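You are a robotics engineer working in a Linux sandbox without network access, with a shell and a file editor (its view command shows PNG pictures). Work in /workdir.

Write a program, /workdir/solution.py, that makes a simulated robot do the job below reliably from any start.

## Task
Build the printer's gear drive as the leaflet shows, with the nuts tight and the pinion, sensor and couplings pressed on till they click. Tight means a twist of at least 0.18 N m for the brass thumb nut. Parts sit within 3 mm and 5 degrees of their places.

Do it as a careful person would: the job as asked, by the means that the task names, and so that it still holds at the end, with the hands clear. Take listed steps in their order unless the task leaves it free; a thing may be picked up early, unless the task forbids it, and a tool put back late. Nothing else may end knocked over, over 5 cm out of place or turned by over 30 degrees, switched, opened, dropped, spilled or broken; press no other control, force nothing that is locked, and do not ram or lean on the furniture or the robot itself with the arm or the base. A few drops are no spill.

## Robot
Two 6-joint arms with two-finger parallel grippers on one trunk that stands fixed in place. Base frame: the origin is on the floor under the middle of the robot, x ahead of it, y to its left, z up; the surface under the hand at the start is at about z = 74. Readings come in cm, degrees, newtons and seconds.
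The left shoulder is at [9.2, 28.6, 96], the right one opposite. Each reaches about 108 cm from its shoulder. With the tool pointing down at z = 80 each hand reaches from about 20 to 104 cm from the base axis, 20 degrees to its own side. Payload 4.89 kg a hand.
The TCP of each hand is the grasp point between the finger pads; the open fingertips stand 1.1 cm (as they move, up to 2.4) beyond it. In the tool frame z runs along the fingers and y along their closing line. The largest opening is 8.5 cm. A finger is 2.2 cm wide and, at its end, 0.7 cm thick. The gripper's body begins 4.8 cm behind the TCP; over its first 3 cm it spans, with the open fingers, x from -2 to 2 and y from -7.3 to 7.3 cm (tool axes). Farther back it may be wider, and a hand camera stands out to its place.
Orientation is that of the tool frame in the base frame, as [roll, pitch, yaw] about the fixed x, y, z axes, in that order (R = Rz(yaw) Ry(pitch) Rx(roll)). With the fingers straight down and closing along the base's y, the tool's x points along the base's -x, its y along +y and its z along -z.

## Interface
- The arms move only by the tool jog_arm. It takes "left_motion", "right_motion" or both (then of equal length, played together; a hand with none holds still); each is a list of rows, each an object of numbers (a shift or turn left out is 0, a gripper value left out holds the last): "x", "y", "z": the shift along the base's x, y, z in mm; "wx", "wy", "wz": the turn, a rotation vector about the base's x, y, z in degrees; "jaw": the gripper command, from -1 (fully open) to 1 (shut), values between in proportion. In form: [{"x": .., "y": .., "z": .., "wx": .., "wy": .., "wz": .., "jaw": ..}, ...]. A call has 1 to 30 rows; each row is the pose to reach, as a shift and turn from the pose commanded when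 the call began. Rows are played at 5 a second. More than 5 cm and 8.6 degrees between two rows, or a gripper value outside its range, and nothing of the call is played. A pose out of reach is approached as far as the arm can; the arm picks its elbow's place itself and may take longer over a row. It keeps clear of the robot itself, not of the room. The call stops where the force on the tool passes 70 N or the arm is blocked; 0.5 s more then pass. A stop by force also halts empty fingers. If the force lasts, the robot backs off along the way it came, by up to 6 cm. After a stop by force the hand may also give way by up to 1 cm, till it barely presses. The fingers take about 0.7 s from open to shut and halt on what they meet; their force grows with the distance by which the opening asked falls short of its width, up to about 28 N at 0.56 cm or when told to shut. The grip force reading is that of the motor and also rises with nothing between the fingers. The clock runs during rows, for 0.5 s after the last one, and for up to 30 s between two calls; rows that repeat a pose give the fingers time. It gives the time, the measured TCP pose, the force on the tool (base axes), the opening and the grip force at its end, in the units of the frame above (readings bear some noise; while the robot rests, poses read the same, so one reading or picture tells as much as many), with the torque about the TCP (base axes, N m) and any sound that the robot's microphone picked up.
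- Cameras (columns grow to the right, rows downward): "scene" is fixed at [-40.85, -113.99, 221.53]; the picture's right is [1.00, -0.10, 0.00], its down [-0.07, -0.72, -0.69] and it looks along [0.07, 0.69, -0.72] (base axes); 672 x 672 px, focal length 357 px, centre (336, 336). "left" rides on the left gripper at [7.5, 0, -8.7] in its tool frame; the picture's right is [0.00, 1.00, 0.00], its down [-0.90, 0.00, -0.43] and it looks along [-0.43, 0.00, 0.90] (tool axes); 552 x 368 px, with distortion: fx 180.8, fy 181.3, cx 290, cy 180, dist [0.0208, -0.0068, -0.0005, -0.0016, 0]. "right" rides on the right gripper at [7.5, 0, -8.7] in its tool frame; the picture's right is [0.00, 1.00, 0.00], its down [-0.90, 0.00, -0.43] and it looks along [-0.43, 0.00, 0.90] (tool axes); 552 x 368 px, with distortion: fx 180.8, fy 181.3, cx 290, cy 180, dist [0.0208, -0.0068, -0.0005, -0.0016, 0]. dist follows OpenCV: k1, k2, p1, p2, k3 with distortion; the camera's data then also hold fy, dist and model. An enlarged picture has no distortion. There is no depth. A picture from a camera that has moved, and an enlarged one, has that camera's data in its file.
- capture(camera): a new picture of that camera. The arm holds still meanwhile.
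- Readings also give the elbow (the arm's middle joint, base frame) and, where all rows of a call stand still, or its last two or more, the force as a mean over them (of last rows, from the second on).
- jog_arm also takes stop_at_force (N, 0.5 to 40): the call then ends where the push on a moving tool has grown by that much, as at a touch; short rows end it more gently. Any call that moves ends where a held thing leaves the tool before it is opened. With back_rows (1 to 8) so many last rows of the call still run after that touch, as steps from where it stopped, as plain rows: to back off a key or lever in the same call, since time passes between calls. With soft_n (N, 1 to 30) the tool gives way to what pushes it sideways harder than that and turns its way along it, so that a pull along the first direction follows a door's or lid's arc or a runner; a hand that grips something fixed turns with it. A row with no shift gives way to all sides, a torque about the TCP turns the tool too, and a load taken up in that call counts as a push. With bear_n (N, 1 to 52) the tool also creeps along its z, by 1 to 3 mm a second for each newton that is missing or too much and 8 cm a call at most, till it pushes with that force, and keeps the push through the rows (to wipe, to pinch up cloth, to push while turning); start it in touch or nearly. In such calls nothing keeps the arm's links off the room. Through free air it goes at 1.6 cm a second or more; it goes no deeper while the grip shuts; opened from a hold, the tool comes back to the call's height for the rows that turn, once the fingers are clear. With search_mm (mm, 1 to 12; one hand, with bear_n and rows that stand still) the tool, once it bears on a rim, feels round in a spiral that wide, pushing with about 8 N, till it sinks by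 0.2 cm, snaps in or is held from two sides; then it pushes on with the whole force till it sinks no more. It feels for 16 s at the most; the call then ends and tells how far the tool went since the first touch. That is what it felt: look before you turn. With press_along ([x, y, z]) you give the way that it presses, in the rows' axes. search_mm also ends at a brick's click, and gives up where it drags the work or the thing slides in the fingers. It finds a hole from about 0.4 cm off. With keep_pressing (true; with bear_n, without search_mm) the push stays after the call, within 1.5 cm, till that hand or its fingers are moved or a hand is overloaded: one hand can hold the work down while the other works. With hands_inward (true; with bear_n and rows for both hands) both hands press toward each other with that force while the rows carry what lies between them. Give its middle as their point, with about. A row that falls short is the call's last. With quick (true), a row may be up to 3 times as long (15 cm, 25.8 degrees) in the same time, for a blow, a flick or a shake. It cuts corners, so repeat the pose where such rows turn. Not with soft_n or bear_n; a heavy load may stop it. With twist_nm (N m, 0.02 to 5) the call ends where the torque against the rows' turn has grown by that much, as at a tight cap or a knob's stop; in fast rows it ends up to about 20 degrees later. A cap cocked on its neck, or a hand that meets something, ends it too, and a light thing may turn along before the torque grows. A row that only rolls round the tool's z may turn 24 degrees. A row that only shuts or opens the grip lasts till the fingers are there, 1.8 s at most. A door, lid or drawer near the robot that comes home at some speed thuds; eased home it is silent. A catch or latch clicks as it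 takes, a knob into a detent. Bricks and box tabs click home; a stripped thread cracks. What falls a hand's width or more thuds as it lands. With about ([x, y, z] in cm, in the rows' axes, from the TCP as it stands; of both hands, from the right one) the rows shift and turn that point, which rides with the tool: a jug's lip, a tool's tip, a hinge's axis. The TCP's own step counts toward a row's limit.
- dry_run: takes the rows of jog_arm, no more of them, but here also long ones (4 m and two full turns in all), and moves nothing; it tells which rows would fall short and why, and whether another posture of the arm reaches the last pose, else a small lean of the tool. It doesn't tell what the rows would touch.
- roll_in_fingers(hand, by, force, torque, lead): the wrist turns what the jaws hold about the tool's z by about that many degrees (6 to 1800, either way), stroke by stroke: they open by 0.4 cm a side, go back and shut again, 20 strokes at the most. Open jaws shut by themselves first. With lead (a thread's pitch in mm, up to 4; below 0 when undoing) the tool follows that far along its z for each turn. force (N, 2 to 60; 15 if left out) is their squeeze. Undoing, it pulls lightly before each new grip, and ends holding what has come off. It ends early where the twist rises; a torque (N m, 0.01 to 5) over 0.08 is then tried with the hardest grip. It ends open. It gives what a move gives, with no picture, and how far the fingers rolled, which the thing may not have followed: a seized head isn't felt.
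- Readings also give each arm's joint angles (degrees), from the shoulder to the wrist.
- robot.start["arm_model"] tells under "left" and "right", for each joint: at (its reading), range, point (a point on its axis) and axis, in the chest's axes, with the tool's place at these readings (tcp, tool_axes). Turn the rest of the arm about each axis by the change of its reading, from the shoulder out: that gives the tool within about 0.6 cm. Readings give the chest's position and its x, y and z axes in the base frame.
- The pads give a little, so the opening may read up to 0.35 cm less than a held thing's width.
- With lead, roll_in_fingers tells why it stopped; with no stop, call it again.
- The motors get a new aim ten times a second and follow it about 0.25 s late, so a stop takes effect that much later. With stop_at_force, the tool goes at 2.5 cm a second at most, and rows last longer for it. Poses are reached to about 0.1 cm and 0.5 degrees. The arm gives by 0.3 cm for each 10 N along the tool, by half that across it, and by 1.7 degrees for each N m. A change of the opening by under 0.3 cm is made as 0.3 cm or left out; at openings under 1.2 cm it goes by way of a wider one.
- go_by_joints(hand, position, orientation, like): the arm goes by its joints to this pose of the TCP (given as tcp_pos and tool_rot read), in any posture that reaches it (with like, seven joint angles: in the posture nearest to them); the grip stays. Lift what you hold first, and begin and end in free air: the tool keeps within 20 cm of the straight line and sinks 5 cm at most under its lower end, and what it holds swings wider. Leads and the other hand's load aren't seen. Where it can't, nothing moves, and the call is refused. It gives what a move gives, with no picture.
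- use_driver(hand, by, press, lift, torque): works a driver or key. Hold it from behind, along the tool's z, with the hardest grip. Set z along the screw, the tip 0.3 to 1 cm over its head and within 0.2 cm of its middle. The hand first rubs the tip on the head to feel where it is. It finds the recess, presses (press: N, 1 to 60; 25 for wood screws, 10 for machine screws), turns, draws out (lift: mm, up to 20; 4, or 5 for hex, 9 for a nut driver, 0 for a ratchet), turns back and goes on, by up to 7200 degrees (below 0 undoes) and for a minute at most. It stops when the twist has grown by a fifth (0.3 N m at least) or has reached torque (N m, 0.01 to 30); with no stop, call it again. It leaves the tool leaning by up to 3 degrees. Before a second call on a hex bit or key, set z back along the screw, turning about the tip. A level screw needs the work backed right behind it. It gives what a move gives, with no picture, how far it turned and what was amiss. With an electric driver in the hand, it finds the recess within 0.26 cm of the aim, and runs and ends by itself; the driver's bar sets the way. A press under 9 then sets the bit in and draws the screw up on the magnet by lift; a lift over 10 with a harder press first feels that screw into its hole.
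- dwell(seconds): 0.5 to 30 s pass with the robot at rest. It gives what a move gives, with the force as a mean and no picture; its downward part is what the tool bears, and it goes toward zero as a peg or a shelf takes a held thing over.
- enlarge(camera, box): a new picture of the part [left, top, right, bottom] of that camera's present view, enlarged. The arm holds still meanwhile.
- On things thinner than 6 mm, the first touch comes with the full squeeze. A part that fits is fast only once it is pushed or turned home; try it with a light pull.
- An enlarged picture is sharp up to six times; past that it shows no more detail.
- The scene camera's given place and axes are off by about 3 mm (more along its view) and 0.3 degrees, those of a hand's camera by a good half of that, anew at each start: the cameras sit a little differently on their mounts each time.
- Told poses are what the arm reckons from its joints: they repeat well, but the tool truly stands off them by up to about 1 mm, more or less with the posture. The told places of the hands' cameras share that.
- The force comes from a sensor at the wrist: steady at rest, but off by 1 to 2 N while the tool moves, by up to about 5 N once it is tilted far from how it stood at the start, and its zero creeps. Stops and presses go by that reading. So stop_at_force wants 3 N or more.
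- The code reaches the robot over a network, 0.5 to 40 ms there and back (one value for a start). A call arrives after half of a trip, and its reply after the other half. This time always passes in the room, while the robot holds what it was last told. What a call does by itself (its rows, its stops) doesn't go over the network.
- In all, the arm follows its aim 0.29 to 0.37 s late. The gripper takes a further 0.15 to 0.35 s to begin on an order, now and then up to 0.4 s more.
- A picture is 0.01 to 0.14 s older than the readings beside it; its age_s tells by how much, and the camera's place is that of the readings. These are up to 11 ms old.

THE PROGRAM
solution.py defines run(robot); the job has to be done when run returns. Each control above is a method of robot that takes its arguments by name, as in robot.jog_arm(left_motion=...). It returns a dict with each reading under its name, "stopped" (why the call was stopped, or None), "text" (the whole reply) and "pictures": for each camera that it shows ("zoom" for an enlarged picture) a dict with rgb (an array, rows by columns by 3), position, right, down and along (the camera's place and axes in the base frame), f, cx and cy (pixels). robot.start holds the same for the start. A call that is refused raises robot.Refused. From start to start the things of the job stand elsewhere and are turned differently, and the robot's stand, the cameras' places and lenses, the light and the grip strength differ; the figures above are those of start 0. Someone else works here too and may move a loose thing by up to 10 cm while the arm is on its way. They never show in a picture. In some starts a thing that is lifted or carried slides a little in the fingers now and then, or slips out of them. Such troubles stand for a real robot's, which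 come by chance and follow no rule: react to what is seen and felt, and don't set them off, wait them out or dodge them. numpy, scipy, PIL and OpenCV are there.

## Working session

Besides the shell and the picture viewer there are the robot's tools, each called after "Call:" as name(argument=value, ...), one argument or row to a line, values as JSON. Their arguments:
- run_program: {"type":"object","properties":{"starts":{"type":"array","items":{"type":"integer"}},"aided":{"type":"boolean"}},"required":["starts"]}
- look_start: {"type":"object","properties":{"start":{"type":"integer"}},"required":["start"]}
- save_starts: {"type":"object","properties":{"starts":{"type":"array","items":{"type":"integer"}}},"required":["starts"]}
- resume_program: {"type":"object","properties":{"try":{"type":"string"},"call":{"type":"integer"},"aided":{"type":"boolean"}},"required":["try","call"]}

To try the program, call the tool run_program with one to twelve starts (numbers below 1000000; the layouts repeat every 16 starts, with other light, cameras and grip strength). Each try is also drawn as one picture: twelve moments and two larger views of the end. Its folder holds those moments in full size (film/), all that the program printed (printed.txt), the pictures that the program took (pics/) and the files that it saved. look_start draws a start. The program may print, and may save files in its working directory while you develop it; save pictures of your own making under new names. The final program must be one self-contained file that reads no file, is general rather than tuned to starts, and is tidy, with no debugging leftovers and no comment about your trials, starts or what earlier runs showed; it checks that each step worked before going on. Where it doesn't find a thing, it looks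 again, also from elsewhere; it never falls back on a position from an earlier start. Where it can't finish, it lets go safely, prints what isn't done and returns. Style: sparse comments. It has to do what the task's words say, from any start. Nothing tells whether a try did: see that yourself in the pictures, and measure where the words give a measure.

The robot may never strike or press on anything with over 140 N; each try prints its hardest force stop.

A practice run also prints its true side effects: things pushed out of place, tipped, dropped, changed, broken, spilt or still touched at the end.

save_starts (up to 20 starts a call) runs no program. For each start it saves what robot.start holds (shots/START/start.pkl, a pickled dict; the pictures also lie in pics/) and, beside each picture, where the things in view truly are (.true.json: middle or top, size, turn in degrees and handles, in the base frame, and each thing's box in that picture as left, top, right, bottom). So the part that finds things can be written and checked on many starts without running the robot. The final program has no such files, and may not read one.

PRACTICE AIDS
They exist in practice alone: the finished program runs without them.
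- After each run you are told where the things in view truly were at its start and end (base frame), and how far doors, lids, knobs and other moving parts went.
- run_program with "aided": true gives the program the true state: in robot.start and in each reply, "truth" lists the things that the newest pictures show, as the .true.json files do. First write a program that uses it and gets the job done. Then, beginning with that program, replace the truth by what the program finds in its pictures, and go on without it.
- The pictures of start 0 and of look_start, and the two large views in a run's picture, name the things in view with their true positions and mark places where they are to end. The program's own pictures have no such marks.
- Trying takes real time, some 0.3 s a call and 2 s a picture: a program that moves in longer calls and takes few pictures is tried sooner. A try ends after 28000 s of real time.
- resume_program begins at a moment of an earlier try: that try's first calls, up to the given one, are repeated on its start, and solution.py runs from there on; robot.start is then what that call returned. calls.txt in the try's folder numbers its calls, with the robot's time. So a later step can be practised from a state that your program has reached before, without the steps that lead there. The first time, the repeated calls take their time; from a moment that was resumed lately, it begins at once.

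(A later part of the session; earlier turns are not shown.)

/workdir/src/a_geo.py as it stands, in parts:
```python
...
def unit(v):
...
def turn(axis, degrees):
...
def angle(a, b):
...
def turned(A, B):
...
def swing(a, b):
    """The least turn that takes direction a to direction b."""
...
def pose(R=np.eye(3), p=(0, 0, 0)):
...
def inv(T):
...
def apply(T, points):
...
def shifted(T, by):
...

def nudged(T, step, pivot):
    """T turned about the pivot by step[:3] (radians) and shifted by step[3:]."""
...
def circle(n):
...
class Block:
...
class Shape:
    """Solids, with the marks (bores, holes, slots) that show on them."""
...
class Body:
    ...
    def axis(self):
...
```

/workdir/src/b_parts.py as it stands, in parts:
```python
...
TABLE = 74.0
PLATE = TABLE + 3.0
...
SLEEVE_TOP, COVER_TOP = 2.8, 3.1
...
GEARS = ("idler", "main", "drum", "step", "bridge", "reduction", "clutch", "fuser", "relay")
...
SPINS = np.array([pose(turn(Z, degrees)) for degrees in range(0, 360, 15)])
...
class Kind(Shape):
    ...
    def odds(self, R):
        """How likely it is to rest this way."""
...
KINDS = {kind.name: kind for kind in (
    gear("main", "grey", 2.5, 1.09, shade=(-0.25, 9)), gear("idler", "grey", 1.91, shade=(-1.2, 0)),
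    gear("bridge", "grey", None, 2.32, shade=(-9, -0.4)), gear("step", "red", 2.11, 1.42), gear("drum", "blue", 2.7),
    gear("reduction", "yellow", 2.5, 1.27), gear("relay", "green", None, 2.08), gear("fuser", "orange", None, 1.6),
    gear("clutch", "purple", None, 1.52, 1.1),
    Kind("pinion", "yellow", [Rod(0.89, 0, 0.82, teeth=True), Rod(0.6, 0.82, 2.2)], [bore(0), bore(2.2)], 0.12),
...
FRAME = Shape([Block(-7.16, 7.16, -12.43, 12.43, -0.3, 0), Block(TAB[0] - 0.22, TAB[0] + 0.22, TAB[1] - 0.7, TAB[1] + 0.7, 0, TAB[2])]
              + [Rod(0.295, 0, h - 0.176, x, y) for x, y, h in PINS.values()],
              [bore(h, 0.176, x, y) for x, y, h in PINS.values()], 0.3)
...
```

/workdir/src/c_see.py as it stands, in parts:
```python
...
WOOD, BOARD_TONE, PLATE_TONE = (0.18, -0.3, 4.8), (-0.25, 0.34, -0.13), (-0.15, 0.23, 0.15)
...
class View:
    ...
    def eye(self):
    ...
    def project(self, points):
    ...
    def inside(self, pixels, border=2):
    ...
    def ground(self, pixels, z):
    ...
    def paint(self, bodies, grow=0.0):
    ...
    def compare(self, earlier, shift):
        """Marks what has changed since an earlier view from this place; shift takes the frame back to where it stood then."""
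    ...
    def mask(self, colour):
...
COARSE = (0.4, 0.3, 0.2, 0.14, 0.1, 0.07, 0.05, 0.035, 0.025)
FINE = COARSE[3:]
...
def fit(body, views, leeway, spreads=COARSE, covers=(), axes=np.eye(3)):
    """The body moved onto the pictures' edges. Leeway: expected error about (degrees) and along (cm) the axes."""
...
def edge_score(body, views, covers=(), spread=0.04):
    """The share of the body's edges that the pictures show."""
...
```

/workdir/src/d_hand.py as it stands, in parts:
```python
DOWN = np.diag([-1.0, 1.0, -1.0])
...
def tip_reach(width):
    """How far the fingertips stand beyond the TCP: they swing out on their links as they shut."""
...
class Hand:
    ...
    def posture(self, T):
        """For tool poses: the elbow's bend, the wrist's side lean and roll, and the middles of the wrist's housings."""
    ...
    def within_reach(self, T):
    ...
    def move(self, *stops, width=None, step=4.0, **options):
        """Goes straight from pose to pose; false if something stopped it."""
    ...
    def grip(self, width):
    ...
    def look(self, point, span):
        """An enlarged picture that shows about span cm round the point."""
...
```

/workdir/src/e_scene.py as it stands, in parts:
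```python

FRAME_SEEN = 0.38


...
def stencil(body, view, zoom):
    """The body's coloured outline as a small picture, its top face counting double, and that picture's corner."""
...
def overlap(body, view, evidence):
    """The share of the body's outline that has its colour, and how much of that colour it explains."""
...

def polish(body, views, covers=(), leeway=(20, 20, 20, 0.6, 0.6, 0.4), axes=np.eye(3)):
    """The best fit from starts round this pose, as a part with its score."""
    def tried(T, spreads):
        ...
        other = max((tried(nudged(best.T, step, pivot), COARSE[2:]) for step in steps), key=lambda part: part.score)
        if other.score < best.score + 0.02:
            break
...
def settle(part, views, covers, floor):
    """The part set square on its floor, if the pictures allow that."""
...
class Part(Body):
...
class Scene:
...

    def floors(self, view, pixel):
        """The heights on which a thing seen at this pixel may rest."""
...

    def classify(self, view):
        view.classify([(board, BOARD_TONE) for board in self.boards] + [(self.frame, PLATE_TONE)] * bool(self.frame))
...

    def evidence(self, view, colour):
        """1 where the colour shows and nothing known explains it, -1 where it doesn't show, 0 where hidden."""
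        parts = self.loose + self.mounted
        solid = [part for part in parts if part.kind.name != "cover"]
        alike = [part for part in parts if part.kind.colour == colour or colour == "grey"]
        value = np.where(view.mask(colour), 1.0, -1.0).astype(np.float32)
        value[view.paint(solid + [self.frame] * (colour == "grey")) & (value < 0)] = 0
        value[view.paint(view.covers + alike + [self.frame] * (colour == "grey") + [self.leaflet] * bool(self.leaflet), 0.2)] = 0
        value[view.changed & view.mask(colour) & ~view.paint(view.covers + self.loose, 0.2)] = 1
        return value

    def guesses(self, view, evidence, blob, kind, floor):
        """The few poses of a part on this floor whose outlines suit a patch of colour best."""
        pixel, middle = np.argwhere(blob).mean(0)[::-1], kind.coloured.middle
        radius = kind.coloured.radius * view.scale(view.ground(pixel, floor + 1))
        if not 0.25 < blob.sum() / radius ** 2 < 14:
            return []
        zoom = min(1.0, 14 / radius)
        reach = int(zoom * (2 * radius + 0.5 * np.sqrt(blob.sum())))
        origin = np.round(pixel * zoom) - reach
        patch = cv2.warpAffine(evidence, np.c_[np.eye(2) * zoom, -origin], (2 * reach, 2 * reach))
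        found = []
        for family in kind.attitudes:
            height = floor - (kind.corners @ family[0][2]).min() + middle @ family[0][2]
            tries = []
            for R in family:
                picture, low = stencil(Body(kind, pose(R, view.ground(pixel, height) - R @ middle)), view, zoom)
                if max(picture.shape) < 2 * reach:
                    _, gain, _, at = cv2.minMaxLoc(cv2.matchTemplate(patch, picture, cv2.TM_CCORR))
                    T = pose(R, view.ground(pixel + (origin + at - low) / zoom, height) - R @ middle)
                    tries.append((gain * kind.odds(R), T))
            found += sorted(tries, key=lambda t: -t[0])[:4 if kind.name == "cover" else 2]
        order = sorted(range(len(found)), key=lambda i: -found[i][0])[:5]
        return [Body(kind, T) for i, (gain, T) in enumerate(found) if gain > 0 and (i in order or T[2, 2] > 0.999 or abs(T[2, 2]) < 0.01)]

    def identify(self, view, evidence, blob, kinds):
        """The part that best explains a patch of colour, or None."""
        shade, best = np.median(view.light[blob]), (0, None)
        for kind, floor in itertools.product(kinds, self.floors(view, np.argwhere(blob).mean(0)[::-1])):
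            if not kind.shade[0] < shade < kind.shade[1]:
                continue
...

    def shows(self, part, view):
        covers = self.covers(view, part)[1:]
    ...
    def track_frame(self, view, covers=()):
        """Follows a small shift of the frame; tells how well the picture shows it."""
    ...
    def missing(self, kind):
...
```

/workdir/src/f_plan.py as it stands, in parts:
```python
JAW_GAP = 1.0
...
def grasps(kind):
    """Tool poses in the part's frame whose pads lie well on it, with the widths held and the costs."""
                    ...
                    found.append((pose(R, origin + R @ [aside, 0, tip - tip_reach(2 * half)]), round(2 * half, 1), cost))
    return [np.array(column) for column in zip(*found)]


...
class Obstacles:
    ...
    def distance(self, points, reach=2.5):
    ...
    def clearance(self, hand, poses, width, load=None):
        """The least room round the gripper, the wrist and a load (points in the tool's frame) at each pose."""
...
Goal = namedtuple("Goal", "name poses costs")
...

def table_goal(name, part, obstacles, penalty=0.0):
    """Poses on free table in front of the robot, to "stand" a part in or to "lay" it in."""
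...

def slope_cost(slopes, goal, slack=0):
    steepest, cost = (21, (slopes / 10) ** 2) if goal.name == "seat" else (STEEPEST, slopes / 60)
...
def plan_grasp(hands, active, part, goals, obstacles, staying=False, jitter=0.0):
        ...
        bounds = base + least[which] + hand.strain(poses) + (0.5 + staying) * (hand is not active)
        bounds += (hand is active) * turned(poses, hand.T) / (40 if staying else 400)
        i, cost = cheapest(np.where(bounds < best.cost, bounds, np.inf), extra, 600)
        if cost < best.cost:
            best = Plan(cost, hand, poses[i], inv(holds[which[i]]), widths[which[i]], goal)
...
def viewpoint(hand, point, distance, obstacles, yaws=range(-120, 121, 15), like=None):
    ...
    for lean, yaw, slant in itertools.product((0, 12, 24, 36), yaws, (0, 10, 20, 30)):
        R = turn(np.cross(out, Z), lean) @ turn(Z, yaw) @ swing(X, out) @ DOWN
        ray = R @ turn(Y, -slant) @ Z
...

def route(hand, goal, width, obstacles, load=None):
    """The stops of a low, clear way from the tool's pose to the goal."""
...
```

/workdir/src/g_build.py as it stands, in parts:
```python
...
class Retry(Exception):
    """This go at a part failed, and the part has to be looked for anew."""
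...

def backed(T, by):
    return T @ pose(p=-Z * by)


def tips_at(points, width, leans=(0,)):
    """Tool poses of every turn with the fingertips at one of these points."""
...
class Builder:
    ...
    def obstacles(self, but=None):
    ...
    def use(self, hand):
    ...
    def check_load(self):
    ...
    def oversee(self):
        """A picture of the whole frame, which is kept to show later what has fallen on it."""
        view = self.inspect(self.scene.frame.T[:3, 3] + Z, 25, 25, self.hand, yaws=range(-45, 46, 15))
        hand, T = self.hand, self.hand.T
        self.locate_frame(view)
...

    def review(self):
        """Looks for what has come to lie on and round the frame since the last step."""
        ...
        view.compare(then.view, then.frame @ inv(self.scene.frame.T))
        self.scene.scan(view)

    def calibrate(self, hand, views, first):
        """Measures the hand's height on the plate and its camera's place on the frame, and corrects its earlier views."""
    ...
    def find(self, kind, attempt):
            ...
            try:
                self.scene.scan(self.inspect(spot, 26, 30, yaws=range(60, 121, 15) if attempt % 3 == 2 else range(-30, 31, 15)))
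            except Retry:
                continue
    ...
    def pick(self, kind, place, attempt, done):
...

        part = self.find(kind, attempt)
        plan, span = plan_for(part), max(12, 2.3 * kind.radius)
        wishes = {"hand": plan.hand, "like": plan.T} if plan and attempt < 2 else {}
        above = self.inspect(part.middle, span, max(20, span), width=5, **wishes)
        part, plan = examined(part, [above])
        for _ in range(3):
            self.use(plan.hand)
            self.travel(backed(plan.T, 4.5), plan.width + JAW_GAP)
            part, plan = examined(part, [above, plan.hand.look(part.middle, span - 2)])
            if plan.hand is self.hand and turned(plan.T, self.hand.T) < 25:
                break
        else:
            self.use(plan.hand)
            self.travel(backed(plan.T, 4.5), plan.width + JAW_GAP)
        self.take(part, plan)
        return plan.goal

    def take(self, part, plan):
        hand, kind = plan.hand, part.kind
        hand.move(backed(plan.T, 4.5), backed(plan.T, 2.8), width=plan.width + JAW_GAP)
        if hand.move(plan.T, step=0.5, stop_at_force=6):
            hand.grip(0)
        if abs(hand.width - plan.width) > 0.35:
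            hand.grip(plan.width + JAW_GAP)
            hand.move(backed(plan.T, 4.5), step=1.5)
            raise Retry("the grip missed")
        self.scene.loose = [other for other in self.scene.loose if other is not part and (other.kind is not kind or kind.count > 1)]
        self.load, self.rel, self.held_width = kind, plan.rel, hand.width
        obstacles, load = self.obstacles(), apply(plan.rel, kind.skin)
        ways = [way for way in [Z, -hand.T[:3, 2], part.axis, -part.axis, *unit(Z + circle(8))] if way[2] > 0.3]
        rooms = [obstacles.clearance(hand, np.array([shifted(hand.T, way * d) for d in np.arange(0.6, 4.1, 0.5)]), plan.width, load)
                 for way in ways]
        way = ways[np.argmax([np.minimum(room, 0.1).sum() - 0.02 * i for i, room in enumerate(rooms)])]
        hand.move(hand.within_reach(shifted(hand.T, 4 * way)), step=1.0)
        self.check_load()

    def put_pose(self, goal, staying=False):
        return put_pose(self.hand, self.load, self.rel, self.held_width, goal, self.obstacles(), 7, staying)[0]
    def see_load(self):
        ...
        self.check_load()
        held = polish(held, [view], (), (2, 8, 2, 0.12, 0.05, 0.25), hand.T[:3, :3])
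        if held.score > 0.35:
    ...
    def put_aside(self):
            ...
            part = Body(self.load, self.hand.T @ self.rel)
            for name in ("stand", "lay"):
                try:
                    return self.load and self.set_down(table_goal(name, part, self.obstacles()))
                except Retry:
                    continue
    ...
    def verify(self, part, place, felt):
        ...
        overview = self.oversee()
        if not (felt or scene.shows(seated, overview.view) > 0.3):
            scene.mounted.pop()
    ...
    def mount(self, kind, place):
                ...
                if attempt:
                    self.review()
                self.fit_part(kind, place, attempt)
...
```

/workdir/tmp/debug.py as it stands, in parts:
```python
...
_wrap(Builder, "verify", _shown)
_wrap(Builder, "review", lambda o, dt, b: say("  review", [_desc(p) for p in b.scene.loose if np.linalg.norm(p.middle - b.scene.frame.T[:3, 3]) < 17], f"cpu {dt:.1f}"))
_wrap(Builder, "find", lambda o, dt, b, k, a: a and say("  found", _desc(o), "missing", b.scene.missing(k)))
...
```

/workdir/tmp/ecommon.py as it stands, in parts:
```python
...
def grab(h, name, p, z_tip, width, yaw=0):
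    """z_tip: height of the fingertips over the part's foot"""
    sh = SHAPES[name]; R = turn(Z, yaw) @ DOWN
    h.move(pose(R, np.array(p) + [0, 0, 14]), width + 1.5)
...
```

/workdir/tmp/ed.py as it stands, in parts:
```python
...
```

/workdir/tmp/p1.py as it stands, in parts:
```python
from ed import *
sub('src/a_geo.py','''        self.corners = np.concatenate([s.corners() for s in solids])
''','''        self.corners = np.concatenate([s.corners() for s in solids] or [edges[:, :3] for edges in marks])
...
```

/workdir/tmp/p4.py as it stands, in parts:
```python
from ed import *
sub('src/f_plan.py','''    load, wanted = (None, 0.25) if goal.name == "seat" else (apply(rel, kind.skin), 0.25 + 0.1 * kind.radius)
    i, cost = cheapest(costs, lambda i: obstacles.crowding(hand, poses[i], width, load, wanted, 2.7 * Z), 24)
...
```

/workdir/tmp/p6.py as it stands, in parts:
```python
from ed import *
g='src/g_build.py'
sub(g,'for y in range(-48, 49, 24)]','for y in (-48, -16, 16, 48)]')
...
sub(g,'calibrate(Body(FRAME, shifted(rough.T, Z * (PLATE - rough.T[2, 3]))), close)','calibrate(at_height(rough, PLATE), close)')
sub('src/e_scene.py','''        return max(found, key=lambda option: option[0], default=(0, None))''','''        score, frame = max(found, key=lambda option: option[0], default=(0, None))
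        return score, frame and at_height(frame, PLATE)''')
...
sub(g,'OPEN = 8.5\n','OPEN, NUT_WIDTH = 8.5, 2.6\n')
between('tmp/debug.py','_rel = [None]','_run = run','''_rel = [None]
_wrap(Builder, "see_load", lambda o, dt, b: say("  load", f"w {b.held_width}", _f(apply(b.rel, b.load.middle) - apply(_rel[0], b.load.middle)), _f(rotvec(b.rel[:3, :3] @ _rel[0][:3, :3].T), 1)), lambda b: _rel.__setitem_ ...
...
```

View /workdir/tmp/m0.png

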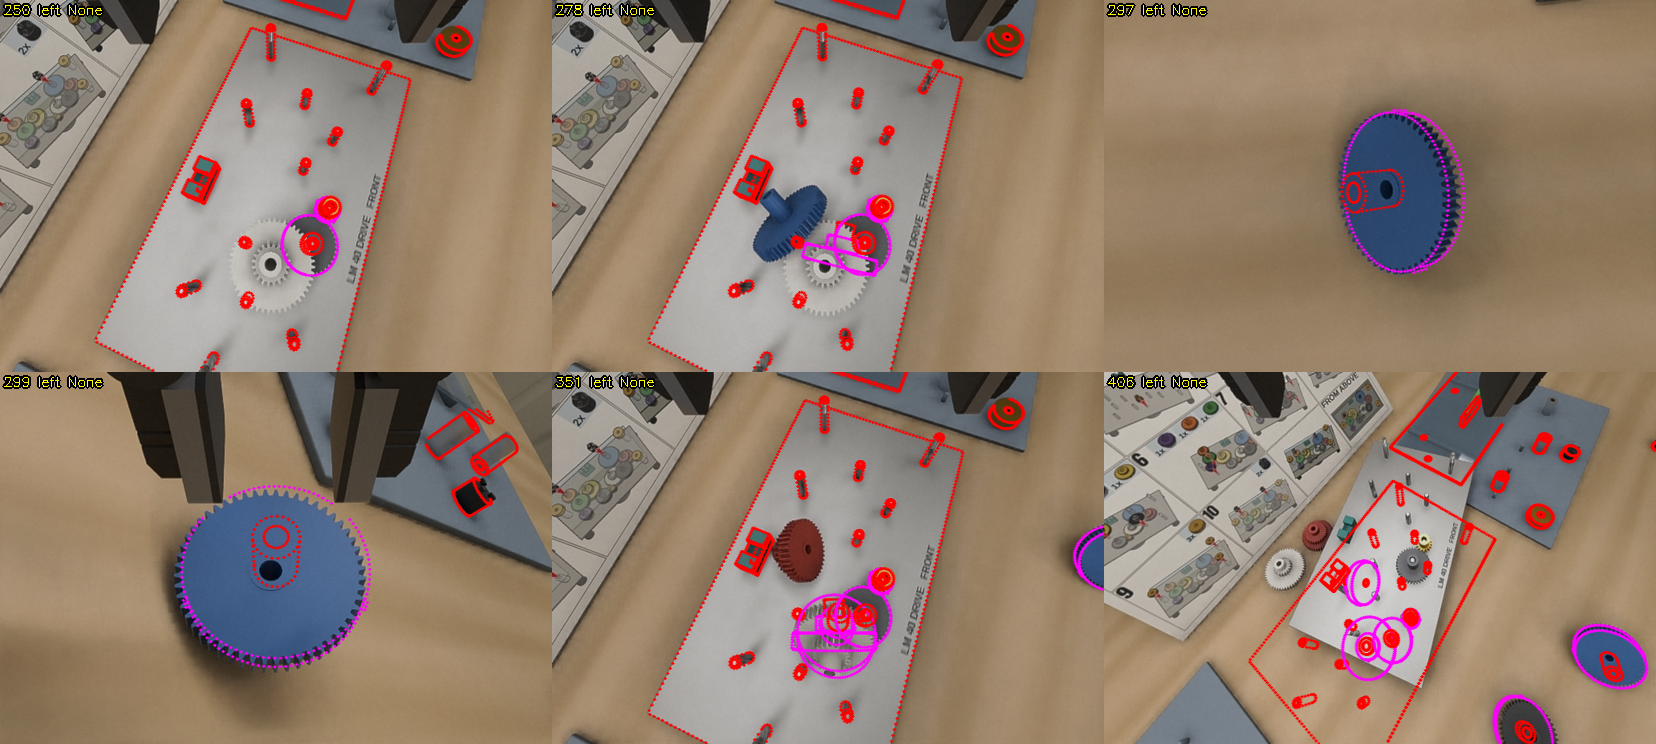

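```bash
cd /workdir/tmp; rm -rf src_015; cp -r ../src src_015; python3 - <<'E'
from ed import *
# geometry / planning
sub('src/g_build.py','''def backed(T, by):
    return T @ pose(p=-Z * by)


''','')
sub('src/a_geo.py','''def nudged(''','''def backed(T, by):
    return T @ pose(p=-Z * by)


def nudged(''')
sub('src/f_plan.py','''        bounds += (hand is active) * turned(poses, hand.T) / (40 if staying else 400)
''','''        bounds += (hand is active) * turned(poses, hand.T) / (40 if staying else 400)
        bounds[hand.posture(backed(poses, 4.5))[0] < 13] = np.inf
''')
sub('src/f_plan.py','''turn(Z, yaw) @ swing(X, out) @ DOWN''','''turn(Z, yaw) @ DOWN''')
sub('src/f_plan.py','''    return [np.array(column) for column in zip(*found)]
''','''    return [np.array(column) for column in zip(*found, *face_grasps(solids) if kind.round else ())]


def face_grasps(solids):
    """Grips along a round part's axis: on a wheel's faces, or from end to end."""
    for tip in {round(s.r - depth, 1) for s in solids for depth in (0.6, 1.0)}:
        held = sorted((s for s in solids if s.r > tip - 0.3), key=lambda s: s.z0)
        width, depth = held[-1].z1 - held[0].z0, min(held[0].r, held[-1].r) - tip
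        if depth > 0.5 and width > 0.7 and max(s.r for s in held) - tip < 3.3:
            for side, aside in itertools.product((90, -90), (-0.6, 0, 0.6)):
                T = pose(turn(X, side) @ DOWN, Z * (held[0].z0 + width / 2)) @ pose(p=(aside, 0, -tip - tip_reach(width)))
                yield T, round(width, 1), 3.5 - depth + abs(aside)
''')
between('src/f_plan.py','def table_goal(','def slope_cost(','''def table_goal(name, part, obstacles, penalty=0.0, lift=0.0):
    """Poses on free table in front of the robot, to "stand" a part in or to "lay" it in."""
    kind, lean = part.shape, angle(part.axis, Z)
    spots = np.array(list(itertools.product((58, 62, 66), range(-15, 16, 5), [TABLE + lift])))
    room = obstacles.distance(spots + Z, 10.0) - min(kind.radius, 5)
    costs = np.linalg.norm(spots - part.middle, axis=1) / 80 + abs(spots[:, 1]) / 25 + np.maximum(0, 6 - room) / 2
    chosen = np.argsort(costs)[:4]
    laid = 90 if not kind.round else max(45, lean - 95) if lean > 110 else lean if lean > 40 else 90
    turns = [turn(Y, degrees) for degrees in ([0] if name == "stand" else {laid, 45} if kind.name in GEARS else [laid])]
    rests = np.concatenate([(SPINS[:, None] @ pose(R, -Z * (kind.corners @ R[2]).min()) @ kind.ends).reshape(-1, 4, 4) for R in turns])
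    poses = np.concatenate([pose(p=spot) @ rests for spot in spots[chosen]])
    lying = (1 + poses[:, 0, 2]) / 2 + 2 * (kind.name in GEARS) * (0.7 - poses[:, 2, 2] ** (1 + kind.reversible))
    return Goal(name, poses, penalty + np.repeat(costs[chosen], len(rests)) + lying * (name == "lay"))


''')
sub('src/f_plan.py','''def route(''','''def way_out(hand, part, width, obstacles):
    """The shifts that take a part that was just gripped clear of what is round it and over it."""
    def cost(way):
        steps = np.concatenate([np.linspace(a, b, int(np.linalg.norm(b - a) / 0.3) + 2)[1:] for a, b in zip([0 * Z] + way, way)])
        room = obstacles.clearance(hand, np.array([shifted(hand.T, step) for step in steps]), width, load)
        return np.maximum(0.1 - room, 0).sum() + 0.004 * len(steps)

    load = apply(inv(hand.T) @ part.T, part.kind.skin)
    if cost([4 * Z]) < 0.2:
        return [4 * Z]
    ways = [[4 * way] for way in [Z, -hand.T[:3, 2], part.axis, -part.axis, *unit(Z + circle(8))] if way[2] > 0.3]
    ways += [[slide + 0.15 * Z, slide + 4 * Z] for far in (0.8, 2, 3.5) for slide in far * circle(12)]
    return min(ways, key=cost)


def route(''')
# builder
between('src/g_build.py','''        part = self.find(kind, attempt)
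        plan, span''','''    def put_pose(self''','''        part = self.find(kind, attempt)
        plan, span, views = plan_for(part), max(12, 2.3 * kind.radius), []
        for tries in range(4):
            if not views or plan.hand is not self.hand:
                wishes = {"hand": plan.hand, "like": plan.T} if plan and (attempt < 2 or views) else {}
                views = [self.inspect(part.middle, span, max(20, span), width=5, **wishes)]
                part, plan = examined(part, views)
            if plan.hand is self.hand or tries > 0:
                self.use(plan.hand)
                self.travel(backed(plan.T, 4.5), plan.width + JAW_GAP)
                part, plan = examined(part, views + [plan.hand.look(part.middle, span - 2)])
                if plan.hand is self.hand and turned(plan.T, self.hand.T) < 25:
                    break
        else:
            self.use(plan.hand)
            self.travel(backed(plan.T, 4.5), plan.width + JAW_GAP)
        self.take(part, plan)
        return plan.goal

    def take(self, part, plan):
        hand, kind = plan.hand, part.kind
        hand.move(backed(plan.T, 4.5), backed(plan.T, 2.8), width=plan.width + JAW_GAP)
        hand.move(plan.T, step=0.5, stop_at_force=6)
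        if hand.at(plan.T):
            hand.grip(0)
        if abs(hand.width - plan.width) > 0.35:
            hand.grip(plan.width + JAW_GAP)
            hand.move(backed(plan.T, 4.5), step=1.5)
            raise Retry("the grip missed")
        self.scene.loose = [other for other in self.scene.loose if other is not part and (other.kind is not kind or kind.count > 1)]
        self.load, self.rel, self.held_width = kind, plan.rel, hand.width
        way = way_out(hand, Part(Body(kind, hand.T @ plan.rel)), plan.width, self.obstacles())
        hand.move(*[hand.within_reach(shifted(hand.T, shift)) for shift in way], step=1.0)
        self.check_load()

''')
sub('src/g_build.py','''            for name in ("stand", "lay"):
                try:
                    return self.load and self.set_down(table_goal(name, part, self.obstacles()))
''','''            for lift, name in itertools.product((0, 0.6, 1.5), ("stand", "lay")):
                try:
                    return self.load and self.set_down(table_goal(name, part, self.obstacles(), lift=lift))
''')
sub('src/g_build.py','yaws=range(-45, 46, 15))\n        hand, T','yaws=(-15, 0, 15))\n        hand, T')
sub('src/g_build.py','scene.shows(seated, overview.view) > 0.3','scene.shows(seated, overview.view) > 0.42')
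sub('src/g_build.py','(2, 8, 2, 0.12, 0.05, 0.25), hand.T[:3, :3])','(2, 8, 2, 0.12, 0.05, 0.25), hand.T[:3, :3], 0.09)')
sub('src/e_scene.py','axes=np.eye(3)):\n    """The best fit from starts','axes=np.eye(3), margin=0.02):\n    """The best fit from starts')
sub('src/e_scene.py','best.score + 0.02:','best.score + margin:')
E
cat > t26.py <<'E'
from rv import *
for k in KINDS.values():
    T,w,c=grasps(k); f=abs(T[:,2,1])>.9; print(k.name,len(T),sorted({(float(a),round(float(b),1)) for a,b,t in zip(w[f],c[f],T[f]) if abs(t[0,3])<.01}))
E
python3 t26.py; python3 rv.py 015_start48 925 928 950 961 -r; python3 rv.py 015_start31 1008 1010 1012 1016 -r; cp m0.png m1.png; python3 rv.py 015_start48 925 928 950 961; python3 -c "
import cv2,numpy as np
a,b=cv2.imread('m0.png'),cv2.imread('m1.png'); cv2.imwrite('m0.png',cv2.resize(np.hstack([a,b]),None,fx=.7,fy=.7,interpolation=cv2.INTER_AREA))"
```

```text
main 1250 [(0.8, 2.5), (0.8, 2.9), (2.7, 2.5), (2.7, 2.9)]
idler 1629 [(0.8, 2.9), (2.7, 2.5), (2.7, 2.9)]
bridge 1567 [(0.8, 2.5), (0.8, 2.9), (2.7, 2.5), (2.7, 2.9)]
step 1234 [(2.7, 2.5), (2.7, 2.9)]
drum 1666 [(0.8, 2.5), (0.8, 2.9), (2.7, 2.5), (2.7, 2.9)]
reduction 1229 [(0.8, 2.9), (2.7, 2.5), (2.7, 2.9)]
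relay 1562 [(0.8, 2.5), (0.8, 2.9), (2.7, 2.5), (2.7, 2.9)]
fuser 1570 [(0.8, 2.9), (2.7, 2.5), (2.7, 2.9)]
clutch 984 [(2.7, 2.5), (2.7, 2.9)]
pinion 1351 [(2.2, 2.5), (2.2, 2.7), (2.2, 2.9)]
sensor 5444 []
sleeve 2574 [(2.8, 2.5), (2.8, 2.9)]
nut 959 [(1.5, 2.5), (1.5, 2.9)]
coupling 1295 [(1.4, 2.5), (1.4, 2.9)]
cover 7098 []
```

View /workdir/tmp/m0.png

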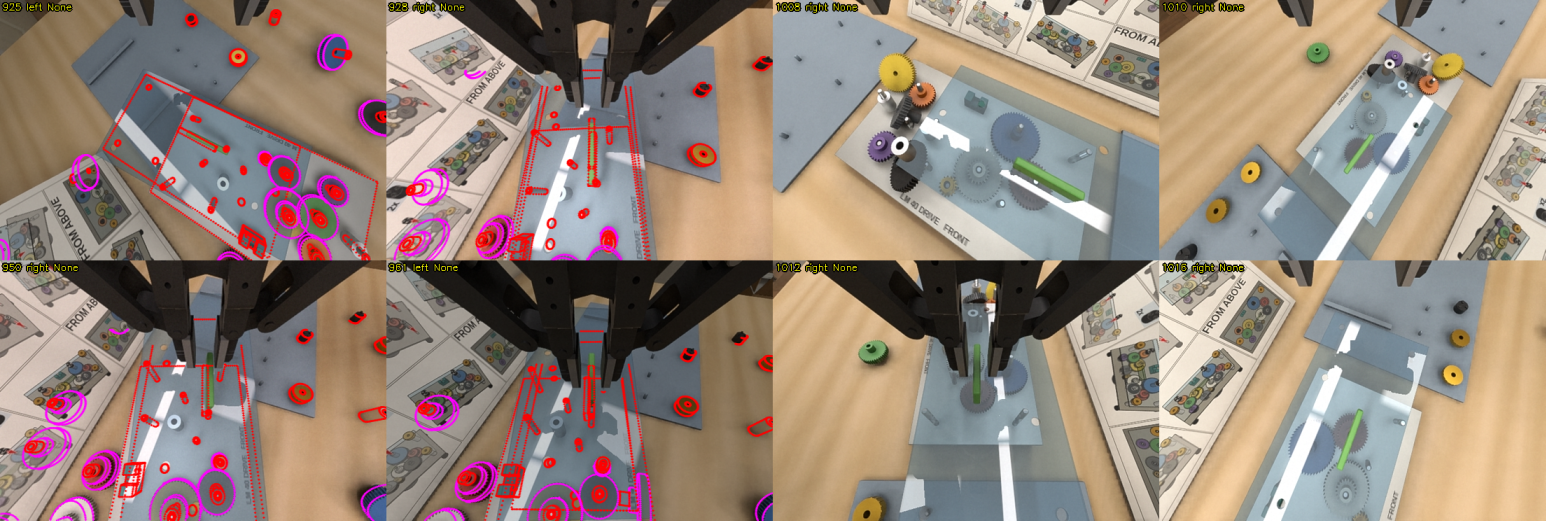

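```bash
cd /workdir/tmp; python3 - <<'E'
from ed import *
sub('src/e_scene.py','FRAME_SEEN = 0.38\n','FRAME_SEEN, SURE = 0.38, 0.66\nUNDER_PLATE = Block(-6.8, 6.8, -12, 12, -0.95, -0.4)\n')
between('src/e_scene.py','    def floors(self','    def classify(self','''    def floors(self, view, pixel, kind):
        """The heights on which a part seen at this pixel may rest."""
        point = view.ground(pixel, TABLE + 1)
        if (abs(apply(inv(self.frame.T), point))[:2] > (37, 58)).any():
            return []
        is_cover, covered = kind.name == "cover", any(part.kind.name == "cover" for part in self.mounted)
        heights = sorted({self.floor(point + way) + 0.8 * is_cover for way in circle(4)})
        if FRAME.solids[0].distance(apply(inv(self.frame.T), view.ground([pixel], PLATE + 2)) * [1, 1, 0])[0] < 1.5 + 3 * is_cover:
            heights += [PLATE + z for z in ((1.4, 2.8, 4.3) if is_cover else (COVER_TOP,) if covered else (0, 1.3, 2.5))]
        return heights

    def sunk(self, body):
        """Whether a part in this pose would be inside the table, the plate or a fitted part."""
        skin = apply(body.T, body.shape.skin)
        return (skin[:, 2].min() < TABLE - 0.6 or UNDER_PLATE.distance(apply(inv(self.frame.T), skin)).min() < 0
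                or any(part.distance(skin).min() < -0.38 for part in self.mounted))

''')
between('src/e_scene.py','    def evidence(self','    def shows(self','''    def evidence(self, view, colour):
        """1 where the colour shows and nothing known explains it, -1 where it doesn't show, 0 where that is open."""
        parts, grey = self.loose + self.mounted, colour == "grey"
        solid = [part for part in parts if part.kind.name != "cover"]
        alike = [part for part in parts if part.kind.colour == colour]
        shows, other = view.mask(colour), view.paint(view.covers + [self.leaflet] * bool(self.leaflet), 0.2)
        value = np.where(shows, 1.0, -1.0).astype(np.float32)
        value[view.paint(solid + [self.frame] * grey) & ~shows] = 0
        value[other | view.paint(parts + [self.frame] if grey else alike, 0.2)] = 0
        if grey:
            pins = Body(Shape(FRAME.solids[1:]), self.frame.T)
            bare = view.paint([self.frame]) & shows & ~other & ~view.paint(solid + [pins], 0.15)
            value[bare] = np.where(view.light[bare] < PLATE_TONE[2] - 0.65, 1, -0.15)
        value[view.changed & shows & ~view.paint(view.covers + self.loose, 0.2)] = 1
        return value

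    def guesses(self, view, evidence, blob, kind, floor, most):
        """The poses of a part on this floor whose outlines suit a patch of colour best."""
        pixel, middle = np.argwhere(blob).mean(0)[::-1], kind.coloured.middle
        radius = kind.coloured.radius * view.scale(view.ground(pixel, floor + 1))
        if not 0.25 < blob.sum() / radius ** 2 < 14:
            return []
        zoom = min(1.0, 14 / radius)
        reach = int(zoom * (2 * radius + 0.5 * np.sqrt(blob.sum())))
        origin = np.round(pixel * zoom) - reach
        patch = cv2.warpAffine(evidence, np.c_[np.eye(2) * zoom, -origin], (2 * reach, 2 * reach))
        found = []
        for family in kind.attitudes:
            height = floor - (kind.corners @ family[0][2]).min() + middle @ family[0][2]
            tries = []
            for R in family:
                picture, low = stencil(Body(kind, pose(R, view.ground(pixel, height) - R @ middle)), view, zoom)
                if max(picture.shape) < 2 * reach:
                    _, gain, _, at = cv2.minMaxLoc(cv2.matchTemplate(patch, picture, cv2.TM_CCORR))
                    T = pose(R, view.ground(pixel + (origin + at - low) / zoom, height) - R @ middle)
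                    tries.append((gain * kind.odds(R), T))
            tries.sort(key=lambda t: -t[0])
            found += tries[:4 if kind.name == "cover" else 2]
            found += [(gain, T) for gain, T in tries if T[:2, 2] @ tries[0][1][:2, 2] < 0][:most > 5]
        order = sorted(range(len(found)), key=lambda i: -found[i][0])[:most]
        return [Body(kind, T) for i, (gain, T) in enumerate(found) if gain > 0 and (i in order or T[2, 2] > 0.999 or abs(T[2, 2]) < 0.01)]

    def merit(self, part, view, evidence):
        fill, gain = overlap(part, view, evidence)
        return max(gain, 1.0) * part.score ** 3 * part.kind.odds(part.T[:3, :3]) * (fill > 0.3 or 0.1) * (0.05 if self.sunk(part) else 1)

    def candidates(self, view, evidence, blob, kind, thorough):
        """Poses of a part that may explain a patch of colour, the best first."""
        found = []
        for floor in self.floors(view, np.argwhere(blob).mean(0)[::-1], kind):
            for body in self.guesses(view, evidence, blob, kind, floor, 30 if thorough else 5):
                covers = self.covers(view, body)
                body = fit(body, [view], (12, 12, 12, 0.5, 0.5, 0.3), COARSE[1:-2], covers)
                found.append(Part(body, edge_score(body, [view], covers, 0.05)))
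        found.sort(key=lambda part: -self.merit(part, view, evidence))
        if thorough:
            found = [part for i, part in enumerate(found) if all(angle(part.axis, other.axis) > 20 for other in found[:i])]
            found = [polish(part, [view], self.covers(view, part)) for part in found[:4]]
        return sorted(found[:4], key=lambda part: -self.merit(part, view, evidence))

    def identify(self, view, evidence, blob, kinds, sought):
        """The part that best explains a patch of colour, or None."""
        def best_of(parts):
            parts = [part for part in parts if part.score > part.kind.least_score and overlap(part, view, evidence)[0] > 0.3]
            return max(parts, key=lambda part: self.merit(part, view, evidence) * (1 + (self.missing(part.kind) > 0)), default=None)

        shade = np.median(view.light[blob])
        kinds = [kind for kind in kinds if kind.shade[0] - 0.3 * (kind is sought) < shade < kind.shade[1] + 0.3 * (kind is sought)]
        best = best_of(part for kind in kinds for part in self.candidates(view, evidence, blob, kind, False))
        if sought in kinds and self.missing(sought) > 0 and not (best and best.score > SURE):
            best = best_of(self.candidates(view, evidence, blob, sought, True) + [best] * bool(best))
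        return None if best is None or self.sunk(best) else best

    def scan(self, view, sought=None):
        """Checks the known loose parts in a picture, and looks in it for others, hardest for the kind sought."""
        self.classify(view)
        hidden = view.paint(view.covers, 0.3)
        for part in list(self.loose):
            pixels = view.project(apply(part.T, part.kind.coloured.corners))
            if view.inside(pixels).all() and not hidden[tuple(pixels.astype(int).T[::-1])].any():
                covers = self.covers(view, part)
                moved = fit(part, [view], (4, 4, 4, 0.3, 0.3, 0.2), FINE[:3], covers)
                score = edge_score(moved, [view], covers, 0.05)
                if score < 0.8 * part.score:
                    self.loose.remove(part)
                elif score > part.score:
                    part.T, part.score = moved.T, score
        scale = view.scale(view.ground(view.size / 2, TABLE + 1))
        wanted = [kind for kind in KINDS.values() if sum(part.kind is kind for part in self.mounted) < kind.count]
        for colour in sorted({kind.colour for kind in wanted}, key=lambda colour: (colour == "grey", colour)):
            tried = np.zeros(view.labels.shape, bool)
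            for _ in range(12):
                evidence = self.evidence(view, colour)
                smooth = cv2.GaussianBlur(((evidence > 0) & ~tried).astype(np.float32), (0, 0), 0.2 * scale)
                _, blobs, stats, _ = cv2.connectedComponentsWithStats((smooth > 0.5).astype(np.uint8))
                areas = stats[:, cv2.CC_STAT_AREA] / scale ** 2
                areas[0] = areas[areas > 90] = 0
                if areas.max() < 0.6:
                    break
                blob = blobs == areas.argmax()
                part = self.identify(view, evidence, blob, [kind for kind in wanted if kind.colour == colour], sought)
                self.loose += [part] * bool(part)
                tried |= view.paint([part], 0.2) if part and (view.paint([part]) & blob).any() else blob
        view.blurs.clear()

    def examine(self, part, views):
        """The part as these close pictures show it, or None if it isn't there."""
        def merit(found):
            upended = len(views) == 1 and found.axis[2] * part.axis[2] < -0.9 and not kind.reversible
            return self.merit(found, view, evidence) * (0.15 if upended else 1)

        def at_best_depth(body):
            options = [fit(Body(kind, shifted(body.T, way * unit(eye - body.middle))), views, (12, 12, 12, 0.5, 0.5, 0.3), COARSE[:6], covers)
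                       for eye in (view.eye, views[0].eye)[:len(views)] for way in (-1.4, -0.7, 0, 0.7, 1.4)]
            return max((Part(option, edge_score(option, views, covers, 0.07)) for option in options), key=merit)

        kind, view = part.kind, views[-1]
        self.loose = [other for other in self.loose if other is not part]
        self.scan(view)
        core = Body(kind.coloured, part.T)
        twins = [other for other in self.loose if other.kind.colour == kind.colour
                 and min(core.distance(other.middle[None])[0], other.distance(core.middle[None])[0]) < 0.5 + 2 * (kind.name == "cover")]
        self.loose = [other for other in self.loose if other not in twins]
        covers, evidence = self.covers(view, part), self.evidence(view, kind.colour)
        starts = [other for other in twins if other.kind is kind] + [part]
        if abs(part.axis[2]) > 0.95 and kind.name in ("pinion", "coupling", "nut", "sensor"):
            starts.append(Body(kind, part.T @ kind.flip))
        best = max((polish(start, views, covers) for start in starts), key=merit)
        if best.score < SURE:
            blob = view.paint([core], 0.4) & (evidence > 0)
            starts = [best] + (self.candidates(view, evidence, blob, kind, True) if blob.any() else [])
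            best = max([best] + [polish(at_best_depth(start), views, covers) for start in starts], key=merit)
        best = settle(best, views, covers, self.floor(best.middle))
        there = (min(edge_score(best, [one], covers) for one in views) > max(kind.least_score, 0.7 * best.score)
                 and overlap(best, view, view.mask(kind.colour).astype(np.float32))[0] > 0.25)
        self.loose += [best] if there else twins
        return best if there else None

''')
sub('src/g_build.py','def review(self):','def review(self, kind):')
sub('src/g_build.py','''        self.scene.scan(view)

    def calibrate''','''        self.scene.scan(view, kind)

    def calibrate''')
sub('src/g_build.py','self.review()','self.review(kind)')
sub('src/g_build.py','''                self.scene.scan(self.inspect(spot, 26, 30, yaws=range(60, 121, 15) if attempt % 3 == 2 else range(-30, 31, 15)))
''','''                yaws = range(60, 121, 15) if attempt % 3 == 2 else range(-30, 31, 15)
                self.scene.scan(self.inspect(spot, 26, 30, yaws=yaws), kind)
''')
sub('tmp/debug.py','lambda o, dt, b: say("  review"','lambda o, dt, b, k: say("  review"')
E
cat > t27.py <<'E'
"""replay: RUN:kind:overview_n:review_n[:view1[:view2]]  (overview_n 0 = start from the recorded part)"""
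from rv import *
import time
D=lambda p: p and f"{p.kind.name} {np.round(p.middle,2).tolist()} t{angle(p.axis,Z):.0f} s{p.score:.2f}"
ims=[]; runs={}
def crop(v,p,t): return label(draw(v,[p],2,1.25*max(2.2,min(6,p.kind.radius))),t)
for a in sys.argv[1:]:
    r,k,*ns=a.split(':'); st=runs.setdefault(r,load_run(r if '_' in r else '015_start'+r)); ns=[int(n) for n in ns]; kind=KINDS[k]; t=time.time(); out=[]
    if ns[0]:
        s0,s=at(st,ns[0]),at(st,ns[1]); v=view_of(s); sc=scene_of(s); sc.loose=[p for p in sc.loose if p.kind is not kind or kind.count>1]
        sc.track_frame(v); v.compare(view_of(s0),s0['frame']@inv(sc.frame.T)); old=list(sc.loose); sc.scan(v,kind)
        new=[p for p in sc.loose if p not in old]; out.append([D(p) for p in new]); p=max([p for p in new if p.kind is kind],key=lambda p:p.score,default=None)
        if p: ims.append(crop(v,p,f'{r} {ns[1]}'))
    else:
        s=at(st,ns[2]); sc=scene_of(s); p=min([p for p in sc.loose if p.kind is kind],key=lambda p:np.linalg.norm(p.middle-s['point']))
    vs=[]
    for n in ns[2:]:
        if not p: break
        vs.append(view_of(at(st,n))); p=sc.examine(p,vs); out.append(D(p))
        if p: ims.append(crop(vs[-1],p,f'{r} {n}'))
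    print(a,*out,f'{time.time()-t:.0f}s',sep=' | ')
if ims: sheet(ims,min(7,len(ims)),'m0.png')
E
python3 t27.py 31:idler:140:262 31:bridge:343:359:361 31:reduction:343:419 48:main:236:250:252 48:drum:0:0:297:299 48:drum:236:278:281:284 21:coupling:0:0:485:487 31:cover:666:1008:1010:1012 48:cover:0:0:925:928 48:cover:0:0:948:950
```

```text
31:idler:140:262 | ['idler [81.4, 5.56, 81.05] t136 s0.69', 'idler [73.41, 4.74, 79.65] t2 s0.63', 'sleeve [85.03, -16.41, 75.39] t1 s0.66'] | 11s
31:bridge:343:359:361 | ['bridge [77.59, 1.22, 81.02] t20 s0.48'] | None | 11s
31:reduction:343:419 | ['reduction [85.97, 10.57, 78.79] t131 s0.91', 'bridge [77.78, 1.88, 79.81] t30 s0.46', 'idler [81.99, 6.0, 80.1] t15 s0.50', 'sleeve [85.52, -16.96, 75.56] t30 s0.83'] | 13s
48:main:236:250:252 | ['main [80.06, 13.08, 80.93] t154 s0.48'] | None | 9s
48:drum:0:0:297:299 | drum [61.98, -0.2, 75.64] t134 s0.92 | drum [61.95, -0.18, 75.38] t135 s0.86 | 6s
48:drum:236:278:281:284 | ['drum [84.16, 11.49, 79.97] t62 s0.75'] | drum [84.12, 11.5, 79.9] t62 s0.80 | drum [84.12, 11.51, 79.92] t61 s0.80 | 14s
21:coupling:0:0:485:487 | coupling [71.7, -45.1, 74.9] t93 s0.76 | coupling [71.71, -45.29, 74.89] t90 s0.69 | 5s
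31:cover:666:1008:1010:1012 | ['cover [83.11, -8.36, 82.4] t3 s0.75', 'idler [80.9, 6.23, 78.33] t2 s0.50', 'coupling [76.25, 3.02, 77.84] t0 s0.53'] | cover [83.14, -8.34, 82.44] t3 s0.77 | cover [83.13, -8.33, 82.46] t3 s0.75 | 29s
48:cover:0:0:925:928 | cover [85.09, -3.98, 82.87] t9 s0.74 | cover [85.09, -4.0, 82.83] t9 s0.74 | 17s
48:cover:0:0:948:950 | cover [85.11, -3.97, 82.78] t9 s0.68 | cover [85.1, -4.01, 82.77] t9 s0.71 | 11s
```

View /workdir/tmp/m0.png

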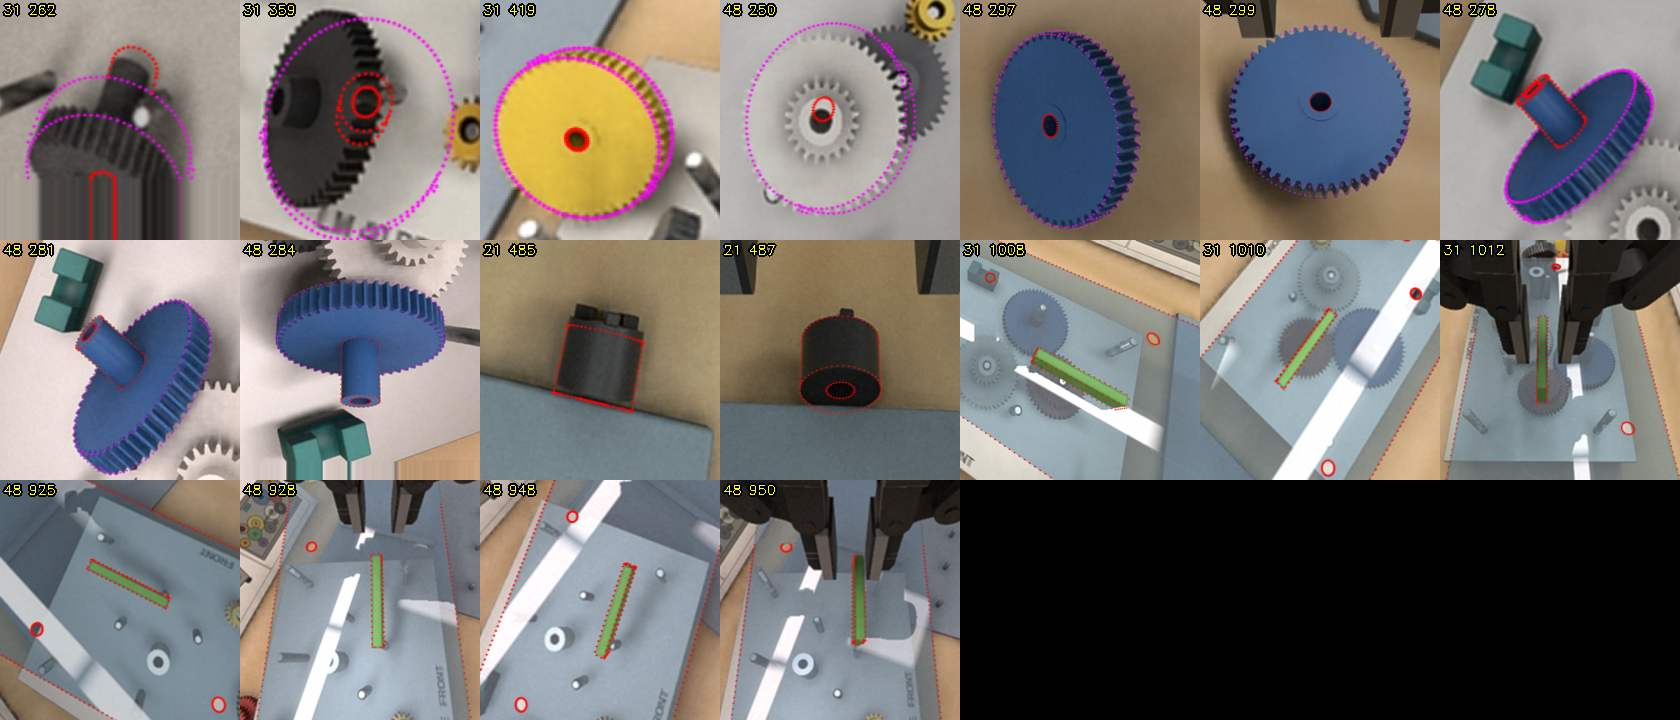

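```bash
cd /workdir/tmp; cat > t28.py <<'E'
from rv import *
ims=[]
for a in sys.argv[1:]:
    r,k,n0,n=a.split(':'); st=load_run(r if '_' in r else '015_start'+r); kind=KINDS[k]; s=at(st,int(n)); v=view_of(s); sc=scene_of(s); sc.loose=[p for p in sc.loose if p.kind is not kind or kind.count>1]
    if int(n0): s0=at(st,int(n0)); sc.track_frame(v); v.compare(view_of(s0),s0['frame']@inv(sc.frame.T))
    sc.classify(v); e=sc.evidence(v,kind.colour)
    ims.append(label(cv2.cvtColor(((e+1)*127).astype(np.uint8),cv2.COLOR_GRAY2BGR)[::-1,::-1]//2+v.rgb[::-1,::-1,::-1]//3,a))
sheet(ims,2,'m0.png')
E
python3 t28.py 31:bridge:343:359 31:bridge:0:361 48:main:236:250 48:main:0:252
```

```text
(no output)
```

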